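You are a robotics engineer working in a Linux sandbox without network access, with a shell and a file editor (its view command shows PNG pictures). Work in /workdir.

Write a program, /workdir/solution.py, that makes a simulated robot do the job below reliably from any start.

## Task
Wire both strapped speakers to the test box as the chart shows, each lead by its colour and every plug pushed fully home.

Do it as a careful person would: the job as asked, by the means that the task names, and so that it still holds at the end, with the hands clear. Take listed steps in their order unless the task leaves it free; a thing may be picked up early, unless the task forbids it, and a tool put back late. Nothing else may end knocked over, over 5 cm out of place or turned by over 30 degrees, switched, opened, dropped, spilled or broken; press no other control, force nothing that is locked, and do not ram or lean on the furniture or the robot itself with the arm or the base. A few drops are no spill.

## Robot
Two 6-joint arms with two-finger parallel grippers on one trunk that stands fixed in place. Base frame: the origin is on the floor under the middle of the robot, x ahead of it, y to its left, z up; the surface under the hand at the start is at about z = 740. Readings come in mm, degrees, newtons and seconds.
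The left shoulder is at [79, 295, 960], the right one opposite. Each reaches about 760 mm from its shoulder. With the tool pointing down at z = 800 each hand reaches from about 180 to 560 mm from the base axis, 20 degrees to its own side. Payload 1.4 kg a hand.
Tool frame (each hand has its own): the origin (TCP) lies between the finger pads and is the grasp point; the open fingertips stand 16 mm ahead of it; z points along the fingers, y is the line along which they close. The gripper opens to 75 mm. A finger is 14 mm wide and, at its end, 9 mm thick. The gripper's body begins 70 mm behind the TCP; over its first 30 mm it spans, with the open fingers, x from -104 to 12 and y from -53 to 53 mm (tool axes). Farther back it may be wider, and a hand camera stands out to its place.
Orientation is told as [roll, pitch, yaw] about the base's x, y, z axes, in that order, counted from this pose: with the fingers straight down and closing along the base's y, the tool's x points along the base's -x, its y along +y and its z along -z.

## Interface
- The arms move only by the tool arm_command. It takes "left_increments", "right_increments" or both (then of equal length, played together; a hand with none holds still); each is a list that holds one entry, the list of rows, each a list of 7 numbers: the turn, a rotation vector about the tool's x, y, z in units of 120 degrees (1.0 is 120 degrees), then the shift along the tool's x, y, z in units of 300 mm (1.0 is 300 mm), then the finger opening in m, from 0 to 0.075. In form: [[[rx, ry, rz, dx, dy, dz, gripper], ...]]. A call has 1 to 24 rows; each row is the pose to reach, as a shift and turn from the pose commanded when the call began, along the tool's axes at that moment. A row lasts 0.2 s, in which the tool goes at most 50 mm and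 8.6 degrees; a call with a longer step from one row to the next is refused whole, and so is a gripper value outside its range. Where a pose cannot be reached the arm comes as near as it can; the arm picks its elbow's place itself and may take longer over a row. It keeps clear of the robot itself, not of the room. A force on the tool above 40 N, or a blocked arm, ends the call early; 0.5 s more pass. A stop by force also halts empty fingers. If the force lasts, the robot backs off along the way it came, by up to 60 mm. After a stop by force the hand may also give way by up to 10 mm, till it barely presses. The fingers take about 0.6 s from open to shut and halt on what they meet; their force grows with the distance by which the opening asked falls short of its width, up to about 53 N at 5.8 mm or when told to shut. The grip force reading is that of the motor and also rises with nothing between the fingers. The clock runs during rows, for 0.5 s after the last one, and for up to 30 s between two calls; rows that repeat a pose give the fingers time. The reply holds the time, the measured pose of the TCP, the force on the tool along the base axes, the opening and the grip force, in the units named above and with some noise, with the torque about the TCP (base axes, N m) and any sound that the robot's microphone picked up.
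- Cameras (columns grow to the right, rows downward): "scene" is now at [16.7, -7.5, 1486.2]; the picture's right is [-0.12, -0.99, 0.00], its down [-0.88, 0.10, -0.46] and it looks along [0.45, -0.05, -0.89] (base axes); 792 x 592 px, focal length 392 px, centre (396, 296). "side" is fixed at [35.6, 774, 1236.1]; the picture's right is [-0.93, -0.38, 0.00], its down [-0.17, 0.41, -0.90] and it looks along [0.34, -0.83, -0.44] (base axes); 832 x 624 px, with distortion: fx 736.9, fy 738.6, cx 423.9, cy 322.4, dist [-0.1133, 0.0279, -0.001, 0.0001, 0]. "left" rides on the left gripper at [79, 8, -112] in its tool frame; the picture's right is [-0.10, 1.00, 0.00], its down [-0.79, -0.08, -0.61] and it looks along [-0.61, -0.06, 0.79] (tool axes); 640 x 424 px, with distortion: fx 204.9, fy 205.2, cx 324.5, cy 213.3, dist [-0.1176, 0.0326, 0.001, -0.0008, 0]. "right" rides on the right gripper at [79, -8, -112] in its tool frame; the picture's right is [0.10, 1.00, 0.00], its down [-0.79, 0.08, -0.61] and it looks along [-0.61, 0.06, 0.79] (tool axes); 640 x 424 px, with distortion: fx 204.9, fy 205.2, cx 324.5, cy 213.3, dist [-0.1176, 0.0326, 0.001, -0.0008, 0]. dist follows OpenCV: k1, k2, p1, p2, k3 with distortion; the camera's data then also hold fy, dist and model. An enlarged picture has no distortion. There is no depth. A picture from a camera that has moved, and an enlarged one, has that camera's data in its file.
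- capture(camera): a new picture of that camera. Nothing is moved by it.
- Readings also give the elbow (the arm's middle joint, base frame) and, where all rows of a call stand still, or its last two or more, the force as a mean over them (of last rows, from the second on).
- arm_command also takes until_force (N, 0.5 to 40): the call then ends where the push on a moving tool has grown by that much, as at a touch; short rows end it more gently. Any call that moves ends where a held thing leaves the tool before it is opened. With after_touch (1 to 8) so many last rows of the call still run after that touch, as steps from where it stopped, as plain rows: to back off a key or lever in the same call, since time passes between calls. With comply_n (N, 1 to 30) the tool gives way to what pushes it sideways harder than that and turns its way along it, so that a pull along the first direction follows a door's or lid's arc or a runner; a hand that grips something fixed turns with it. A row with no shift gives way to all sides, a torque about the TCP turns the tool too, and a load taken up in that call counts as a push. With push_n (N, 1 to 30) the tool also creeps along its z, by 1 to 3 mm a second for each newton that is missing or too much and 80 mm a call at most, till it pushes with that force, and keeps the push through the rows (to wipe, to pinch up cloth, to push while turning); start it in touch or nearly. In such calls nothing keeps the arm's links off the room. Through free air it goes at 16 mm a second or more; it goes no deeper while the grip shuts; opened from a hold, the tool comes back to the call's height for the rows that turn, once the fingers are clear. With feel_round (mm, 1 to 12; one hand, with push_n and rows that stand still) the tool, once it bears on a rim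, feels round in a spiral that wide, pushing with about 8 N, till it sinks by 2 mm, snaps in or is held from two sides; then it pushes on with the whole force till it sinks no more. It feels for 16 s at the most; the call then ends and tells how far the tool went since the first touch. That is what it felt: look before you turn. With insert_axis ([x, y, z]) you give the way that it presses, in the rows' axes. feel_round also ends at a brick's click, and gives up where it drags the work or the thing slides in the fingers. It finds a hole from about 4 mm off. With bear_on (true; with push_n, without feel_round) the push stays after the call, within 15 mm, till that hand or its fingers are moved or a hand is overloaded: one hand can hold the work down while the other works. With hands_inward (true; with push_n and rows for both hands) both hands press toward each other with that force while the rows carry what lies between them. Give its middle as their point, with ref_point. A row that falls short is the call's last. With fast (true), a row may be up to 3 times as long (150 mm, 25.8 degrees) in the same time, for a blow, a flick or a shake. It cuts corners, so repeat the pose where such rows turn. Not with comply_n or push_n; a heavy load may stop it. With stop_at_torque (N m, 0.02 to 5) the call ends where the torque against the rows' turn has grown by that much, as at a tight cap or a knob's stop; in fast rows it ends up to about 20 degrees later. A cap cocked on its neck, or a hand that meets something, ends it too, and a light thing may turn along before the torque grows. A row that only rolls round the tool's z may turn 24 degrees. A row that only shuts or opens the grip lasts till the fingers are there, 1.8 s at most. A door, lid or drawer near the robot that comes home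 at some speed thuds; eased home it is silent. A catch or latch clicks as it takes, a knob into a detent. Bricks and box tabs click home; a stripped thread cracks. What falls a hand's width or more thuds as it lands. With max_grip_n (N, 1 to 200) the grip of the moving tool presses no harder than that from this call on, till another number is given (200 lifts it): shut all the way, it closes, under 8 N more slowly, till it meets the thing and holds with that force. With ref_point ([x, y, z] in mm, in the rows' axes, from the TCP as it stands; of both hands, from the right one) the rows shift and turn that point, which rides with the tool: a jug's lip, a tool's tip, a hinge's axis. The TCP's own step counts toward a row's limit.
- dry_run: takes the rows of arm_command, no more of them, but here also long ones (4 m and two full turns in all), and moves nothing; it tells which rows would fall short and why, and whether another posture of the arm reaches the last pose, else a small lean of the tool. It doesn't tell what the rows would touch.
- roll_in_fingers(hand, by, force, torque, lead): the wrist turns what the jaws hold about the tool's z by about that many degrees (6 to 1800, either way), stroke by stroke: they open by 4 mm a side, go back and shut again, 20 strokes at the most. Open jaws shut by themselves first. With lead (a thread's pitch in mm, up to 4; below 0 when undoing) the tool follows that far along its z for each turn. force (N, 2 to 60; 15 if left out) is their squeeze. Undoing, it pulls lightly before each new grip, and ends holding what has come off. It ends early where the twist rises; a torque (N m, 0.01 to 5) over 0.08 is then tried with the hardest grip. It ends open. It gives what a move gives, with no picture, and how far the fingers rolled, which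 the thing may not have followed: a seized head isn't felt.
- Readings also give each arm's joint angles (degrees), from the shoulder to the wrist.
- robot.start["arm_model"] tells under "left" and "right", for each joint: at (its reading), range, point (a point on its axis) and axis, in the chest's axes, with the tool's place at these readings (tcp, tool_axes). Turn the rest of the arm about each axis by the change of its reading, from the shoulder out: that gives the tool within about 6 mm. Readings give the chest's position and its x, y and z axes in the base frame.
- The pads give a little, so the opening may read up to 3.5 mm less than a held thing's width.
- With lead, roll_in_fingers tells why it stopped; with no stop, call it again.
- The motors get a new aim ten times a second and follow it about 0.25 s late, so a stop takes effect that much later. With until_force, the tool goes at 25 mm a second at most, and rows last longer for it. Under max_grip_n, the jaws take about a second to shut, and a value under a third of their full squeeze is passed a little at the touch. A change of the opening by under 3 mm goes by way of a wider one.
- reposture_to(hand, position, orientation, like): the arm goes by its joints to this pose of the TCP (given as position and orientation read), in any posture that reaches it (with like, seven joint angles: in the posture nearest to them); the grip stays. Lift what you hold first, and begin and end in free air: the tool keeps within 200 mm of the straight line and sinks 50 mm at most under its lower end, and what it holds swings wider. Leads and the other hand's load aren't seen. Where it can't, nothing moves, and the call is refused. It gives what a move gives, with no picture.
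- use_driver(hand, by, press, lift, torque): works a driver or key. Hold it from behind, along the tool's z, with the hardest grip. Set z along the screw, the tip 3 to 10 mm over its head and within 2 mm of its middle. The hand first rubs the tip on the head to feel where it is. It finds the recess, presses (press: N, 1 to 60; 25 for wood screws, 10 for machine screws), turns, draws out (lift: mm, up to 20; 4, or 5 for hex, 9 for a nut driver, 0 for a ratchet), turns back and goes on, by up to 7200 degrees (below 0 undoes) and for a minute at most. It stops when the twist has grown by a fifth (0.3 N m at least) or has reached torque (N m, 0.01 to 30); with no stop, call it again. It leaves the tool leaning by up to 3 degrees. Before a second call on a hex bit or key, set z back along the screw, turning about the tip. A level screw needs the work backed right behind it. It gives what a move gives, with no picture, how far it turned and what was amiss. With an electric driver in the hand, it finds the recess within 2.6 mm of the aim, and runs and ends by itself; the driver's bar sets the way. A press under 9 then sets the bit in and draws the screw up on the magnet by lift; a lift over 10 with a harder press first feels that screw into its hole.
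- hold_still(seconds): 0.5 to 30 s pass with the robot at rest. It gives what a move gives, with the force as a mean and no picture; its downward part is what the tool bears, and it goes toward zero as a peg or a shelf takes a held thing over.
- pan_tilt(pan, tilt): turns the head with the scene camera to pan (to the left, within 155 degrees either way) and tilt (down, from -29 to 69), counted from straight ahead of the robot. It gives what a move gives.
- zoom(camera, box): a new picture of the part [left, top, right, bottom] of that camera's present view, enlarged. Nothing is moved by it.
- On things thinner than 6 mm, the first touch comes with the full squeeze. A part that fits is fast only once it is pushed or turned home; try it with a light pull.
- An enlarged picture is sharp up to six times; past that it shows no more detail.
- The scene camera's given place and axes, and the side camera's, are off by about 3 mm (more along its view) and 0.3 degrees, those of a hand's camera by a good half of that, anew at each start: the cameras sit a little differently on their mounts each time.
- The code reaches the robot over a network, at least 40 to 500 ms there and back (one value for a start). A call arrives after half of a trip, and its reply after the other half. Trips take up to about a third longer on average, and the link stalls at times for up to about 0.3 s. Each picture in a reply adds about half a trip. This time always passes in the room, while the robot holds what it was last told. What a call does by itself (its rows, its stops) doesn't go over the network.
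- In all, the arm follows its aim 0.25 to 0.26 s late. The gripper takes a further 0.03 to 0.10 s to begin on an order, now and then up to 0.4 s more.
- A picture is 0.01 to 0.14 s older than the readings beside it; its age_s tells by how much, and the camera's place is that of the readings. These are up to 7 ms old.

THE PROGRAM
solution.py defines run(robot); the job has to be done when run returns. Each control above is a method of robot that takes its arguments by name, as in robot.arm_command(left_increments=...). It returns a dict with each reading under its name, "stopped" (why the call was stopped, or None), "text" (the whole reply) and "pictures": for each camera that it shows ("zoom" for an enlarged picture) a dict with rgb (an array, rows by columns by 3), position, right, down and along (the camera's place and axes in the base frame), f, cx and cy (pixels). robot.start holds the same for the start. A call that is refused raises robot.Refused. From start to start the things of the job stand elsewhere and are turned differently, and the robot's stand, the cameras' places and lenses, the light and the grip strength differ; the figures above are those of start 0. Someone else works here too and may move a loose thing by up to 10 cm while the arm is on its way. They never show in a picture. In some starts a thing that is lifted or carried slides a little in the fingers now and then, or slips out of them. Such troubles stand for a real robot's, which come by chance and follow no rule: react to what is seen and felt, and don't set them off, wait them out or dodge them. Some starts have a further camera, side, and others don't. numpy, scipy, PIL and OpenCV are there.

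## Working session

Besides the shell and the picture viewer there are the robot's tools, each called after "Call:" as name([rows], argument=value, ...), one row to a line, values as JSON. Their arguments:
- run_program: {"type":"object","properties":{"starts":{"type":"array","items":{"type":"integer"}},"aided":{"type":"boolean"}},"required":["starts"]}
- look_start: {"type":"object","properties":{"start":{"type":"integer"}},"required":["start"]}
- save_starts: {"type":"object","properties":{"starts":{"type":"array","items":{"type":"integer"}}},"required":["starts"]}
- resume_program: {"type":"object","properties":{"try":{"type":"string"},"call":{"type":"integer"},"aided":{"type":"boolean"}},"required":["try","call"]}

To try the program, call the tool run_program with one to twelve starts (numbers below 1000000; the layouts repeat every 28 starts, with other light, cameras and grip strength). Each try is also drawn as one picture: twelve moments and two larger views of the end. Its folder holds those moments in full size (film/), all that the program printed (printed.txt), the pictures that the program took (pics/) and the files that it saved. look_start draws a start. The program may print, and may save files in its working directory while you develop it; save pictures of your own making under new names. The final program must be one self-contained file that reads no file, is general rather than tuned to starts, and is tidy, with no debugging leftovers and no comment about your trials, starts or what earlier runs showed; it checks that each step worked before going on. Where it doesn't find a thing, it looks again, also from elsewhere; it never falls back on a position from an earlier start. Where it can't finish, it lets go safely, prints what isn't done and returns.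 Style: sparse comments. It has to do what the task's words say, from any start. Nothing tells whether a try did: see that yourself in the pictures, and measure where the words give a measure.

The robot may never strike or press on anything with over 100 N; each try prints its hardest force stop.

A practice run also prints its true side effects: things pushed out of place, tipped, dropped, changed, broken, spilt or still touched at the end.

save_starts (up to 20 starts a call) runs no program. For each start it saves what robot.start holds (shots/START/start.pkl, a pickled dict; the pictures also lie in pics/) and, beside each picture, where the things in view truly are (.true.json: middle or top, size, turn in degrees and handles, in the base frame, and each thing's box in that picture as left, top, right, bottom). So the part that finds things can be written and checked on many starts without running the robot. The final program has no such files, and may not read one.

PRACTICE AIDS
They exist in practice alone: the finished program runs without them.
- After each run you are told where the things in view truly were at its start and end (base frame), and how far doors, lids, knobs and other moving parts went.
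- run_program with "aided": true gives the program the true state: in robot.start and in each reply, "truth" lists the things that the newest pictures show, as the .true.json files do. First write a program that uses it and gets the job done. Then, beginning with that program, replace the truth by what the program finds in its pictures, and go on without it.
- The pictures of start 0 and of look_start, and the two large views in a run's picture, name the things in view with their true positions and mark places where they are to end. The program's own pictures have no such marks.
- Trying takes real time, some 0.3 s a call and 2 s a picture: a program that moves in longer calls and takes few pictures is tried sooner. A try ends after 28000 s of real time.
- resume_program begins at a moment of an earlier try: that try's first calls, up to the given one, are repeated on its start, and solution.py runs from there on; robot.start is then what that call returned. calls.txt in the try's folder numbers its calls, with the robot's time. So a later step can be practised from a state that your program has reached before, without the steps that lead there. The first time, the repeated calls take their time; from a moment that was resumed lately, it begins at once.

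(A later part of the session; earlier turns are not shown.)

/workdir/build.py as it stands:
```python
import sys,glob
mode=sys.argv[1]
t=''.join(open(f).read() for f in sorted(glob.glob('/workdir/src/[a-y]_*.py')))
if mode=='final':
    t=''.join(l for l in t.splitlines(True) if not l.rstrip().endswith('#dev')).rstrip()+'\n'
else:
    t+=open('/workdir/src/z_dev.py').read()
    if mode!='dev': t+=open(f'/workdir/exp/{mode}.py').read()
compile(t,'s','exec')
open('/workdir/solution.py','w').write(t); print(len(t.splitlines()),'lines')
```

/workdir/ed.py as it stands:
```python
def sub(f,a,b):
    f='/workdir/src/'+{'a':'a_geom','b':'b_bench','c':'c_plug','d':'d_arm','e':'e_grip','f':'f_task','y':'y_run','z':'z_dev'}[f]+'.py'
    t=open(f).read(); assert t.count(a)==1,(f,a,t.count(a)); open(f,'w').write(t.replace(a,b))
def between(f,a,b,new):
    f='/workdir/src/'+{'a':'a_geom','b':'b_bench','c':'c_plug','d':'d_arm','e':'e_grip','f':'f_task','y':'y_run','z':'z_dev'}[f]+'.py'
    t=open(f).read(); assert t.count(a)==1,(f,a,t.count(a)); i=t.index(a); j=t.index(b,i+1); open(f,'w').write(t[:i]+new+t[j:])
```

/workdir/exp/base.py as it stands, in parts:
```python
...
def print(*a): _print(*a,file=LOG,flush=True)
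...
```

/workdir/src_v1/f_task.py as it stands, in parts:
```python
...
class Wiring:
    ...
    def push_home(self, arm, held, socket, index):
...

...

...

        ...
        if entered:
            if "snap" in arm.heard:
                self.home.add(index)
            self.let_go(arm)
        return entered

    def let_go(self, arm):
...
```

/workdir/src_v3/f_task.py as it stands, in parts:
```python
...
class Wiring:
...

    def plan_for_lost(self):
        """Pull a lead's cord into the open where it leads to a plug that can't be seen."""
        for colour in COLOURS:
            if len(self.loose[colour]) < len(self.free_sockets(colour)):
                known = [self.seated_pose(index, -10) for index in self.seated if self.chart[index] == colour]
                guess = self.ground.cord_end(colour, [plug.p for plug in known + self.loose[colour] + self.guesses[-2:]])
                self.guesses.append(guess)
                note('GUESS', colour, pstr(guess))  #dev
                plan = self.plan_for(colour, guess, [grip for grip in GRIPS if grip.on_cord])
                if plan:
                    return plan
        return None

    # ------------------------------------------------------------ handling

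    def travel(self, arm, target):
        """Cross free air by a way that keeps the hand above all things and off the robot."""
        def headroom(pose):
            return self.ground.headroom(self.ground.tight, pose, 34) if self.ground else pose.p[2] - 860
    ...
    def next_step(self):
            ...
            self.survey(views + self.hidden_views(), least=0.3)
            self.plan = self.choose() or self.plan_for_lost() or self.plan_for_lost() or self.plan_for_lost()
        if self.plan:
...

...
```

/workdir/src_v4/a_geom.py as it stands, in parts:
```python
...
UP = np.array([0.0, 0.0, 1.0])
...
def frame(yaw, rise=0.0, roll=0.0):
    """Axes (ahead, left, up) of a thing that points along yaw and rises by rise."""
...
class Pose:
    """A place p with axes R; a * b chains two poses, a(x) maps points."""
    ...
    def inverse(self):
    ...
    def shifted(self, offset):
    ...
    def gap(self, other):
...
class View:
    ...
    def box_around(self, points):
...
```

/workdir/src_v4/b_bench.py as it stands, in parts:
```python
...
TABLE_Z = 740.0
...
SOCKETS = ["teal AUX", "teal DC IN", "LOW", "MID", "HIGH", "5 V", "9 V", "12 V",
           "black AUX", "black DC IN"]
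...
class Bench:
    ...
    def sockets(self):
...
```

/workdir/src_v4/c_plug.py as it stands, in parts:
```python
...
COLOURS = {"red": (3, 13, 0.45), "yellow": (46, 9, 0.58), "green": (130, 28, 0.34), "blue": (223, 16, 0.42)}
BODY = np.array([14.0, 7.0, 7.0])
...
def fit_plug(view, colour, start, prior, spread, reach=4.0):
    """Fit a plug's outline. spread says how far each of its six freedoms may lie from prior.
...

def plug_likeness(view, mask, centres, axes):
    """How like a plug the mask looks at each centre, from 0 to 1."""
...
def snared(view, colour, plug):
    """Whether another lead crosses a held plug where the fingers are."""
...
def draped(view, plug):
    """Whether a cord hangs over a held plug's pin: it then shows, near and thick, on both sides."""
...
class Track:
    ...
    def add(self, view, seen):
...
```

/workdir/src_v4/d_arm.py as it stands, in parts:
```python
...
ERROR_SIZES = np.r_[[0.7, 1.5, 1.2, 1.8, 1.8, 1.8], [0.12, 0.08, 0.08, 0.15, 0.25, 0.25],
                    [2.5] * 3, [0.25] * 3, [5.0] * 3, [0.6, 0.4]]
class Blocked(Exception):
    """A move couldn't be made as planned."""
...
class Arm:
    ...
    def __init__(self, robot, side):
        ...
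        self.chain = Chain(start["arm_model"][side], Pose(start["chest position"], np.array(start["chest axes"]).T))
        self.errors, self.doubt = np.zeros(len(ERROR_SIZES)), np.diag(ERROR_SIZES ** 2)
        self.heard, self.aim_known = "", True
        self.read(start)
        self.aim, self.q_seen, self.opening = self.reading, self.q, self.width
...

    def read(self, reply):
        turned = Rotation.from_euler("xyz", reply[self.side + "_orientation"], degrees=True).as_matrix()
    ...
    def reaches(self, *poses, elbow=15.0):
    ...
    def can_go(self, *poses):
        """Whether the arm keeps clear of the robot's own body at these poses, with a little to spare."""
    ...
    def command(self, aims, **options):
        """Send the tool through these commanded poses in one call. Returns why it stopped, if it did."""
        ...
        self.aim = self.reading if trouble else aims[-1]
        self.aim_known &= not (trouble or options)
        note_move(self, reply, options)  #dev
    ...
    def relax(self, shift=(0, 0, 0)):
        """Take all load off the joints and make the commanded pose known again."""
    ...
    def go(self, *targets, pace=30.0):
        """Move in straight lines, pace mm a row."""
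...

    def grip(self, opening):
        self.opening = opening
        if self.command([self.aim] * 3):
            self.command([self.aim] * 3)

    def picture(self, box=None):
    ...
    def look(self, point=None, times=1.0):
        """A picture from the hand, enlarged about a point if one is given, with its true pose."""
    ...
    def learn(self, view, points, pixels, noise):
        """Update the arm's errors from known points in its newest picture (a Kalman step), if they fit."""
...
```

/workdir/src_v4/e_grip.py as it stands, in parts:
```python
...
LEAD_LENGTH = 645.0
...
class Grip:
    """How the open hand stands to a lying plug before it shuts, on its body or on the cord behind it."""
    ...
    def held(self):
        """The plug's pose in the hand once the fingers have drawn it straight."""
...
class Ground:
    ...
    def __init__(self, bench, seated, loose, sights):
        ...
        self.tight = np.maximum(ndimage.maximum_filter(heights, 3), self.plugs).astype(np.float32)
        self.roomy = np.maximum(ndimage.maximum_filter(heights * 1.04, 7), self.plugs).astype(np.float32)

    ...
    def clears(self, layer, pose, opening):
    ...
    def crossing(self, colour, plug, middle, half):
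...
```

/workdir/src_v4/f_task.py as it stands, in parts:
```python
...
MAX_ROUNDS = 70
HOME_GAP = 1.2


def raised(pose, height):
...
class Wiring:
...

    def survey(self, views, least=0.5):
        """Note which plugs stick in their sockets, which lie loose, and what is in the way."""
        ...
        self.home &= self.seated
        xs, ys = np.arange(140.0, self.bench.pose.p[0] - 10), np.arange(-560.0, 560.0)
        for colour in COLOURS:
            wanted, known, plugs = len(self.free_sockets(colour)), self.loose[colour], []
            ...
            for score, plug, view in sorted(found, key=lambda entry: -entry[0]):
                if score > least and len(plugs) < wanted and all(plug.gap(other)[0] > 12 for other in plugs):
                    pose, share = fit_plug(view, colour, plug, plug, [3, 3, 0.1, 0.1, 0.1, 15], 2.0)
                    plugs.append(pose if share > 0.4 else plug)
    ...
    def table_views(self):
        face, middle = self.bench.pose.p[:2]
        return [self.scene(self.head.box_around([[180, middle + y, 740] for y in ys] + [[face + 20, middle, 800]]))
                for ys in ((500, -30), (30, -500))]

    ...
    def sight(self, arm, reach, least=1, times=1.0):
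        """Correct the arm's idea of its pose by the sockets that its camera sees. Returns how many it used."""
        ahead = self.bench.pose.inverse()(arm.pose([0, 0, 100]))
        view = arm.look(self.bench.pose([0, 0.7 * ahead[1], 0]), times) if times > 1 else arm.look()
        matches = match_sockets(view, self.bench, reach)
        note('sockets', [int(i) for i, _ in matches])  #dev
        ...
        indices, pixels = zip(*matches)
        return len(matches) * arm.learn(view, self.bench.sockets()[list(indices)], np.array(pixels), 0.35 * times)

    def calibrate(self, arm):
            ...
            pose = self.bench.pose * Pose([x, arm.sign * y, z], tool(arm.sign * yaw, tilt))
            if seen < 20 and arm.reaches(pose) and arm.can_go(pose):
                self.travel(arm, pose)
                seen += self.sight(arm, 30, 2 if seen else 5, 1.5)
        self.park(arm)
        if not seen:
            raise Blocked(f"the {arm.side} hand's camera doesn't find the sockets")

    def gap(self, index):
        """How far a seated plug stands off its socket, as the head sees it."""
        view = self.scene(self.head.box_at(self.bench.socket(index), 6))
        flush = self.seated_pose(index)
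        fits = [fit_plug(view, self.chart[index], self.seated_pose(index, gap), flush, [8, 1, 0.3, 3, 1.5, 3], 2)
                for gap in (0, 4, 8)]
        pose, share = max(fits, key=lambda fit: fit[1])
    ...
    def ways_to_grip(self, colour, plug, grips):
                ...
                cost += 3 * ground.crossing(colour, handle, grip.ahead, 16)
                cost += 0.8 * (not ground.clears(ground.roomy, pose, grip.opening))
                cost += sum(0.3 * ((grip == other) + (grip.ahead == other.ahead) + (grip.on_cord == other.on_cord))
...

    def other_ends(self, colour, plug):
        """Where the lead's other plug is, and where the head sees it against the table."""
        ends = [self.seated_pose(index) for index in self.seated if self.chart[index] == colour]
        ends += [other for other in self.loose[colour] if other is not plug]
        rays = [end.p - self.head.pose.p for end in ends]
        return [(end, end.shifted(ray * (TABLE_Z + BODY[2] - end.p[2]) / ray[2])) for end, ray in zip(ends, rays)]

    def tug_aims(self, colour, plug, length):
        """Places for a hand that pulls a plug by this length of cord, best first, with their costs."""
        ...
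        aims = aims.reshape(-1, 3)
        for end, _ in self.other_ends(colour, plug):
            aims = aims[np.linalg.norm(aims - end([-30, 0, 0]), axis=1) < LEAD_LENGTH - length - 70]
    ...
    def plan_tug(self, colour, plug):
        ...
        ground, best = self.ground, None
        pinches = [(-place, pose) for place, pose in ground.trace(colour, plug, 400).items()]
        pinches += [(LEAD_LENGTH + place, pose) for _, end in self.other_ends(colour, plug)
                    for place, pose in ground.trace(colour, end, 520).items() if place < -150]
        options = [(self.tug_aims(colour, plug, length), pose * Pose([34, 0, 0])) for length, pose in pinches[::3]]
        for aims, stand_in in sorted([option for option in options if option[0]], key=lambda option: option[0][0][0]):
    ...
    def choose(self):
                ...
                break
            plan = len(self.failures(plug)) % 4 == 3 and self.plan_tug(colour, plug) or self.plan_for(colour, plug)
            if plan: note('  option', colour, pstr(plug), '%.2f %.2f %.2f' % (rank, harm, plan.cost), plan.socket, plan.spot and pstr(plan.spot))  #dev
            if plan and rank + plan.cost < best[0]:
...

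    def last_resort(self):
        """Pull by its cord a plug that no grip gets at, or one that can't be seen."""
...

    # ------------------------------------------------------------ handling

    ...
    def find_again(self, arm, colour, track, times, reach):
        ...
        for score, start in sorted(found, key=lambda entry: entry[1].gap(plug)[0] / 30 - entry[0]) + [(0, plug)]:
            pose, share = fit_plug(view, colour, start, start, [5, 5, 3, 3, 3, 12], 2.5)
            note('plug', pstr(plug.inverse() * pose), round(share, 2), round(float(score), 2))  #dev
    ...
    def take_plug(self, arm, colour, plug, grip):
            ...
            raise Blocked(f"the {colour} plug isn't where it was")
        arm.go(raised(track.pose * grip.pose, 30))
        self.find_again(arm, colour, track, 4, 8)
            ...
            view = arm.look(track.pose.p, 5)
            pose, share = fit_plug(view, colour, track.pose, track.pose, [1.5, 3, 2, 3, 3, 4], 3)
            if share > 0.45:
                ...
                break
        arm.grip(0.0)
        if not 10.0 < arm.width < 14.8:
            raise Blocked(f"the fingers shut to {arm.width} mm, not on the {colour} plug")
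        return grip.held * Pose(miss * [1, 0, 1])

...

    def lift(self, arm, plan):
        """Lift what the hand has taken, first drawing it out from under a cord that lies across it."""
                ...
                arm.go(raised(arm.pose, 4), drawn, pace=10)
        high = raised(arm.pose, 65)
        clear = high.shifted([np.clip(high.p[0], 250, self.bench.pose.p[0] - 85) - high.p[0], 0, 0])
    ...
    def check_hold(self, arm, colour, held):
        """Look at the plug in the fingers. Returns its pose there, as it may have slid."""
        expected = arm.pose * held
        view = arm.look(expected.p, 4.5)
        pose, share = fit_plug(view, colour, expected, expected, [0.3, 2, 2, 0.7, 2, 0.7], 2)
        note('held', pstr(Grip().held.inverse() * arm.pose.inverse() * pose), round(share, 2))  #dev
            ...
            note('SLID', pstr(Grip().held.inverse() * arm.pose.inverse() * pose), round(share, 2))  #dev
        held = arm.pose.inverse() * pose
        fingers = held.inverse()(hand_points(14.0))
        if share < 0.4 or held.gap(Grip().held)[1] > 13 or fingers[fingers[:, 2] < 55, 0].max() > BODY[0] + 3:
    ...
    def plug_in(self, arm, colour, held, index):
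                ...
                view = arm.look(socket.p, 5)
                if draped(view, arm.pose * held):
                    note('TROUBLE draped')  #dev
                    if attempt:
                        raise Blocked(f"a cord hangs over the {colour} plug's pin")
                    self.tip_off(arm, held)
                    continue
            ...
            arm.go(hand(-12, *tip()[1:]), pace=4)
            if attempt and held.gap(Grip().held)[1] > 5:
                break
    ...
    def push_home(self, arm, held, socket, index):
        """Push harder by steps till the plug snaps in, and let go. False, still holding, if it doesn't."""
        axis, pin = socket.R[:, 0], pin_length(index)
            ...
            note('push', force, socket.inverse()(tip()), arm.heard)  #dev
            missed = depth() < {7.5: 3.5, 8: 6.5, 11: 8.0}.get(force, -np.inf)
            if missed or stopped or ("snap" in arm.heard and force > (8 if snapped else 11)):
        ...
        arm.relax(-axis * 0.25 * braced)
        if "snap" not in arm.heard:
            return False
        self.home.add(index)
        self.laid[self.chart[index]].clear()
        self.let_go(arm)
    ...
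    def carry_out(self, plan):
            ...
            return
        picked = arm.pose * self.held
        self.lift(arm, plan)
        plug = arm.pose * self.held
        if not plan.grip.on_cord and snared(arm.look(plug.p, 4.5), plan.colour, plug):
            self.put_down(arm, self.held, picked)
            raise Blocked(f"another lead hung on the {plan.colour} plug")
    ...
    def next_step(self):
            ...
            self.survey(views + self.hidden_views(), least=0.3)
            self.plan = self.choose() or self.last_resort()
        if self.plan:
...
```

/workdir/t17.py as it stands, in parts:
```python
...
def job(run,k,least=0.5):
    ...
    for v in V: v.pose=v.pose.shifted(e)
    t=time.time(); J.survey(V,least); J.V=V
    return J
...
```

```bash
cd /workdir
python - <<'E'
from ed import *
# gentle shut
sub('d','''        self.aim_known &= not (trouble or options)''','''        self.aim_known &= not (trouble or "push_n" in options)''')
sub('d','''    def grip(self, opening):
        self.opening = opening
        if self.command([self.aim] * 3):
            self.command([self.aim] * 3)
''','''    def grip(self, opening, force=200):
        self.opening = opening
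        if self.command([self.aim] * 3, max_grip_n=force):
            self.command([self.aim] * 3, max_grip_n=force)

    def shut(self, widest):
        """Close gently, and squeeze only once the fingers have come together as far as they should."""
        for _ in range(2):
            self.grip(0.0, force=7)
            note('gentle', self.width)  #dev
            if self.width < widest:
                self.grip(0.0)
                return
            self.relax(1.5 * UP)
        self.grip(self.width + 8)
        raise Blocked("something stops the fingers")
''')
sub('d','''        self.errors, self.doubt = np.zeros(len(ERROR_SIZES)), np.diag(ERROR_SIZES ** 2)
        self.heard, self.aim_known = "", True
''','''        self.forget()
        self.heard, self.aim_known = "", True
''')
sub('d','''    def read(self, reply):''','''    def forget(self):
        self.errors, self.doubt = np.zeros(len(ERROR_SIZES)), np.diag(ERROR_SIZES ** 2)

    def read(self, reply):''')
sub('f','''Returns how many it used."""''','''Returns how many it used.

        The count is negative if they don't fit what was learnt before.
        """''')
sub('f','''        return len(matches) * arm.learn(view, self.bench.sockets()[list(indices)], np.array(pixels), 0.35 * times)''',
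'''        fits = arm.learn(view, self.bench.sockets()[list(indices)], np.array(pixels), 0.35 * times)
        return len(matches) if fits else -len(matches)''')
sub('f','''            if seen < 20 and arm.reaches(pose) and arm.can_go(pose):
                self.travel(arm, pose)
                seen += self.sight(arm, 30, 2 if seen else 5, 1.5)
        self.park(arm)
        if not seen:
''','''            if not seen:
                arm.forget()
            if seen < 20 and arm.reaches(pose) and arm.can_go(pose):
                self.travel(arm, pose)
                count = self.sight(arm, 25, 2, 1.5) if seen else self.sight(arm, 50, 6, 1.5)
                seen = 0 if count < 0 and seen < 12 else seen + max(count, 0)
        self.park(arm)
        if seen < 12:
''')
# rolled plugs
sub('c','''def plug_likeness(''','''def fit_lying(view, colour, start, spread, reach):
    """Fit a plug on the table, where a twisted cord may hold it rolled onto an edge."""
    pose, share = fit_plug(view, colour, start, start, spread, reach)
    if share > 0.8:
        return pose, share
    rolled = [start * Pose(R=frame(0, 0, roll)) for roll in (25, 45, 65)]
    fits = [fit_plug(view, colour, pose, pose, np.add(spread, [0, 0, 0, 5, 0, 0]), reach) for pose in rolled]
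    best = max(fits, key=lambda fit: fit[1])
    return best if best[1] > share + 0.12 else (pose, share)


def plug_likeness(''')
sub('f','fit_plug(view, colour, start, start, [5, 5, 3, 3, 3, 12], 2.5)','fit_lying(view, colour, start, [5, 5, 3, 3, 3, 12], 2.5)')
sub('f','fit_plug(view, colour, track.pose, track.pose, [1.5, 3, 2, 3, 3, 4], 3)','fit_lying(view, colour, track.pose, [1.5, 3, 2, 3, 3, 4], 3)')
sub('f','''                break
        arm.grip(0.0)
        if not 10.0 < arm.width < 14.8:
''','''                break
        else:
            arm.relax(UP)
        arm.shut(22.0)
        if not (10.0 < arm.width < 14.8 or EDGEWISE < arm.width < 18.8):
''')
sub('f','''        arm.grip(0.0)
        if not 1.2 < arm.width < 6.8:''','''        arm.shut(10.0)
        if not 0.4 < arm.width < 6.8:''')
sub('f','''HOME_GAP = 1.2
''','''HOME_GAP = 1.2
EDGEWISE = 16.8  # A wider grip holds the plug across its diagonal.
''')
sub('f','''        expected = arm.pose * held
        view = arm.look(expected.p, 4.5)
''','''        roll = Pose(R=frame(0, 0, 45 * (arm.width > EDGEWISE)))
        expected = arm.pose * held * roll
        view = arm.look(expected.p, 4.5)
''')
sub('f','''        held = arm.pose.inverse() * pose
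''','''        held = arm.pose.inverse() * pose * roll.inverse()
''')
sub('f','arm.go(raised(track.pose * grip.pose, 30))','arm.go(raised(track.pose * grip.pose, 30), pace=15)')
# draped
sub('f','''                if draped(view, arm.pose * held):
                    note('TROUBLE draped')  #dev
                    if attempt:
                        raise Blocked(f"a cord hangs over the {colour} plug's pin")
''','''                if not attempt and draped(view, arm.pose * held):
                    note('TROUBLE draped')  #dev
''')
sub('f','if attempt and held.gap(Grip().held)[1] > 5:','if attempt > 1 and held.gap(Grip().held)[1] > 5:')
# deep without snap
sub('f','''        """Push harder by steps till the plug snaps in, and let go. False, still holding, if it doesn't."""''','''        """Push harder by steps till the plug snaps in, and let go. False, still holding, if it doesn't enter."""''')
sub('f','{7.5: 3.5, 8: 6.5, 11: 8.0}','{7.5: 3.5, 8: 6.5, 11: 8.0, 16: pin + 0.5}')
sub('f','''        if "snap" not in arm.heard:
            return False
        self.home.add(index)
''','''        if "snap" in arm.heard:
            self.home.add(index)
        elif missed or stopped:
            return False
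''')
# drawing clear
between('f','    def lift(self, arm, plan):','        high = raised(arm.pose, 65)','''    def is_snared(self, arm, plan):
        plug = arm.pose * self.held
        return not plan.grip.on_cord and snared(arm.look(plug.p, 4.5), plan.colour, plug)

    def draw_clear(self, arm, plan):
        """Slide what the hand has taken out from under a cord that lies across it, behind or ahead of the fingers."""
        if self.is_snared(arm, plan):
            way = 55 * (plan.handle.R @ frame(plan.grip.swing))[:, 0]
        elif self.ground.crossing(plan.colour, plan.plug, 4, 26) > 0.5:
            way = -35 * plan.handle.R[:, 0]
        else:
            return
        drawn = raised(arm.pose, 4).shifted(way)
        note('DRAW', way.round(), self.ground.clears(self.ground.roomy, drawn.shifted(0.3 * way), 14))  #dev
        if self.ground.clears(self.ground.roomy, drawn.shifted(0.3 * way), 14):
            if arm.reaches(drawn, raised(drawn, 65)) and arm.can_go(drawn, raised(drawn, 65)):
                arm.go(raised(arm.pose, 4), drawn, pace=10)

    def lift(self, arm):
''')
sub('f','''        picked = arm.pose * self.held
        self.lift(arm, plan)
        plug = arm.pose * self.held
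        if not plan.grip.on_cord and snared(arm.look(plug.p, 4.5), plan.colour, plug):
''','''        self.draw_clear(arm, plan)
        picked = arm.pose * self.held
        self.lift(arm)
        if self.is_snared(arm, plan):
''')
# search range
sub('f','''        xs, ys = np.arange(140.0, self.bench.pose.p[0] - 10), np.arange(-560.0, 560.0)
''','''        xs, ys = np.arange(140.0, self.bench.pose.p[0] + 50), np.arange(-560.0, 560.0)
        fronts = [self.shadow(self.seated_pose(index)) for index in range(len(SOCKETS))]
''')
sub('f','''                if score > least and len(plugs) < wanted and all(plug.gap(other)[0] > 12 for other in plugs):
''','''                on_table = plug.p[0] < self.bench.pose.p[0] - 10 or all(plug.gap(other)[0] > 32 for other in fronts)
                if score > least and on_table and len(plugs) < wanted and all(plug.gap(other)[0] > 12 for other in plugs):
''')
sub('f','''    def survey(self, views, least=0.5):''','''    def shadow(self, plug):
        """Where the head sees a plug against the table."""
        ray = plug.p - self.head.pose.p
        return plug.shifted(ray * (TABLE_Z + BODY[2] - plug.p[2]) / ray[2])

    def survey(self, views, least=0.5):''')
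sub('f','''        return [self.scene(self.head.box_around([[180, middle + y, 740] for y in ys] + [[face + 20, middle, 800]]))
                for ys in ((500, -30), (30, -500))]''','''        return [self.scene(self.head.box_around([[180, y, 740] for y in ys] + [[face + 20, middle, 800]]))
                for ys in ((540, middle - 30), (middle + 30, -540))]''')
between('f','    def other_ends(','    def tug_aims','''    def other_ends(self, colour, plug):
        ends = [self.seated_pose(index) for index in self.seated if self.chart[index] == colour]
        return ends + [other for other in self.loose[colour] if other is not plug]

''')
sub('f','for end, _ in self.other_ends(colour, plug):','for end in self.other_ends(colour, plug):')
between('f','        pinches = [(-place, pose)','        options = [(self.tug_aims','''        far = [(LEAD_LENGTH + place, pose) for end in self.other_ends(colour, plug)
               for place, pose in ground.trace(colour, self.shadow(end), 520).items()]
        near = [(-place, pose) for place, pose in ground.trace(colour, plug, 400).items()
                if all(np.linalg.norm(pose.p - other.p) > 6 for _, other in far)]
        pinches = [(length, pose) for length, pose in near + far if length < LEAD_LENGTH - 150]
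''')
between('f','    def last_resort(self):','    # ------------------------------------------------------------ handling','''    def plan_for_lost(self):
        """Follow the cord of a plug that can't be seen to where it passes out of sight, and pull it from there."""
        for attempt, colour in itertools.product(range(3), COLOURS):
            if len(self.loose[colour]) < len(self.free_sockets(colour)):
                ends = [self.shadow(end) for end in self.other_ends(colour, None)]
                cord = self.ground.trace(colour, ends[0], 610) if ends and not attempt else {}
                if len(cord) > 35:
                    guess = cord[min(cord)] * Pose([-30, 0, 0], frame(180))
                else:
                    guess = self.ground.cord_end(colour, [plug.p for plug in ends + self.guesses[-2:]])
                    self.guesses.append(guess)
                note('GUESS', colour, pstr(guess), len(cord))  #dev
                plan = self.plan_tug(colour, guess)
                if plan:
                    return plan
        return None

''')
sub('f','self.choose() or self.last_resort()','self.choose() or self.plan_for_lost()')
sub('f','''            plan = len(self.failures(plug)) % 4 == 3 and self.plan_tug(colour, plug) or self.plan_for(colour, plug)
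''','''            first, second = (self.plan_for, self.plan_tug)[::-1 if len(self.failures(plug)) > 2 else 1]
            plan = first(colour, plug) or second(colour, plug)
''')
sub('f','cost += 0.8 * (not ground.clears(ground.roomy, pose, grip.opening))','cost += (1.2 + 2 * len(failed)) * (not ground.clears(ground.roomy, pose, grip.opening))')
sub('e','''        self.roomy = np.maximum(ndimage.maximum_filter(heights * 1.04, 7), self.plugs).astype(np.float32)''',
'''        self.roomy = np.max([ndimage.maximum_filter(heights * 1.04, 7), self.plugs,
                             ndimage.maximum_filter(heights * 1.06 * (x > 0), 11)], 0).astype(np.float32)''')
E
python build.py dev
sed -i 's/t=time.time(); J.survey(V,least)/J.head=V[0]; t=time.time(); J.survey(V,least)/' t17.py
cat > t30.py <<'E'
__name__='x'
exec(open('t17.py').read())
for a in sys.argv[1:]:
    run,k=a.split(':'); J=job(run,int(k)); t=time.time(); p=J.choose() or J.plan_for_lost()
    if p: print('  ->',p.colour,pstr(p.plug),p.arm.side,p.grip,p.socket,p.spot and pstr(p.spot),p.tug and (p.handle([-34,0,0]).round(),p.tug.p),'%.0fs'%(time.time()-t))
E
python t30.py 023_start36:14 023_start36:133 023_start36:221 023_start91:585 023_start91:444 023_start87:137 023_start105:15 2>&1 | grep -v "way\|weak" | cut -c1-200
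```

```text
1789 lines
SURVEY seated [] home [] r(387,99|-93) r(346,102|-95) y(372,-183|61) y(409,-205|60) g(317,-134|109) g(275,-147|108) b(444,137|-53) b(477,177|-62)
  option blue (477,177|-62) -0.62 1.17 1.80 2 None
  option blue (444,137|-53) -0.15 1.05 1.11 2 None
  -> blue (444,137|-53) left Grip(tilt=46, roll=0, swing=0, opening=34, aside=0, ahead=-9, rise=0) 2 None None 0s
SURVEY seated [0, 1, 2, 4, 5, 7, 9] home [] b(520,134|-36)
  option blue (520,134|-36) -1.24 0.00 1.31 None None
  -> blue (520,134|-36) left Grip(tilt=46, roll=0, swing=180, opening=20, aside=0, ahead=-34, rise=0.0) None None (array([379., 228., 747.]), array([288.5, -60. , 790. ])) 0s
SURVEY seated [0, 1, 2, 4, 5, 7, 9] home [] b(501,134|13)
  option blue (501,134|13) -0.96 0.00 1.19 None (374,260|45)
  -> blue (501,134|13) left Grip(tilt=46, roll=0, swing=0, opening=20, aside=0, ahead=-106, rise=0.0) None (374,260|45) None 1s
SURVEY seated [1, 2, 4, 5, 7, 8, 9] home [] 
GUESS green (368,-319|-108) 47
  -> green (368,-319|-108) right Grip(tilt=0, roll=0, swing=0, opening=20, aside=0, ahead=-34, rise=0.0) None None (array([ 378., -272.,  747.]), array([257.7, 120. , 850. ])) 0s
SURVEY seated [1, 2, 4, 7, 8, 9] home [] 
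GUESS red (177,115|-116) 83
  -> red (177,115|-116) left Grip(tilt=0, roll=0, swing=0, opening=20, aside=0, ahead=-34, rise=0.0) None None (array([208., 180., 747.]), array([357.7, 240. , 790. ])) 0s
SURVEY seated [0, 1, 2, 4, 7, 8, 9] home [] 
GUESS red (185,175|-100) 96
  -> red (185,175|-100) right Grip(tilt=46, roll=0, swing=0, opening=20, aside=0, ahead=-34, rise=0.0) None None (array([207., 293., 747.]), array([359., 120., 790.])) 0s
SURVEY seated [] home [] r(436,99|-92) y(517,91|105) y(474,79|105) g(365,-122|115) g(325,-141|115)
  option yellow (517,91|105) -0.52 0.00 1.22 None (421,40|60)
  option yellow (474,79|105) 0.10 0.01 0.55 None (421,40|90)
  -> yellow (474,79|105) right Grip(tilt=46, roll=-9, swing=0, opening=34, aside=0, ahead=-2, rise=0) None (421,40|90) None 2s
```

```bash
cd /workdir && ls && wc -l solution.py src/*.py && ls runs | tail -5
```

```text
build.py
dv.py
ed.py
exp
heldset.pkl
layouts.pkl
mont.py
pics
pics.py
runs
sh.sh
shots
show.py
solution.py
src
src_v1
src_v2
src_v3
src_v4
start0
sumlog.py
sv.py
t1.py
t10.py
t11.py
t12.py
t13.py
t14.py
t15.py
t16.py
t17.py
t18.py
t19.py
t2.py
t20.py
t21.py
t22.py
t23.py
t24.py
t25.py
t26.py
t27.py
t28.py
t29.py
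t3.py
t30.py
t4.py
t5.py
t6.py
t7.py
t8.py
t9.py
tt.py
viz
  1789 solution.py
   133 src/a_geom.py
   181 src/b_bench.py
   226 src/c_plug.py
   297 src/d_arm.py
   163 src/e_grip.py
   736 src/f_task.py
     9 src/y_run.py
    44 src/z_dev.py
  3578 total
023_start58
023_start87
023_start91
023_start97
024_start87
```

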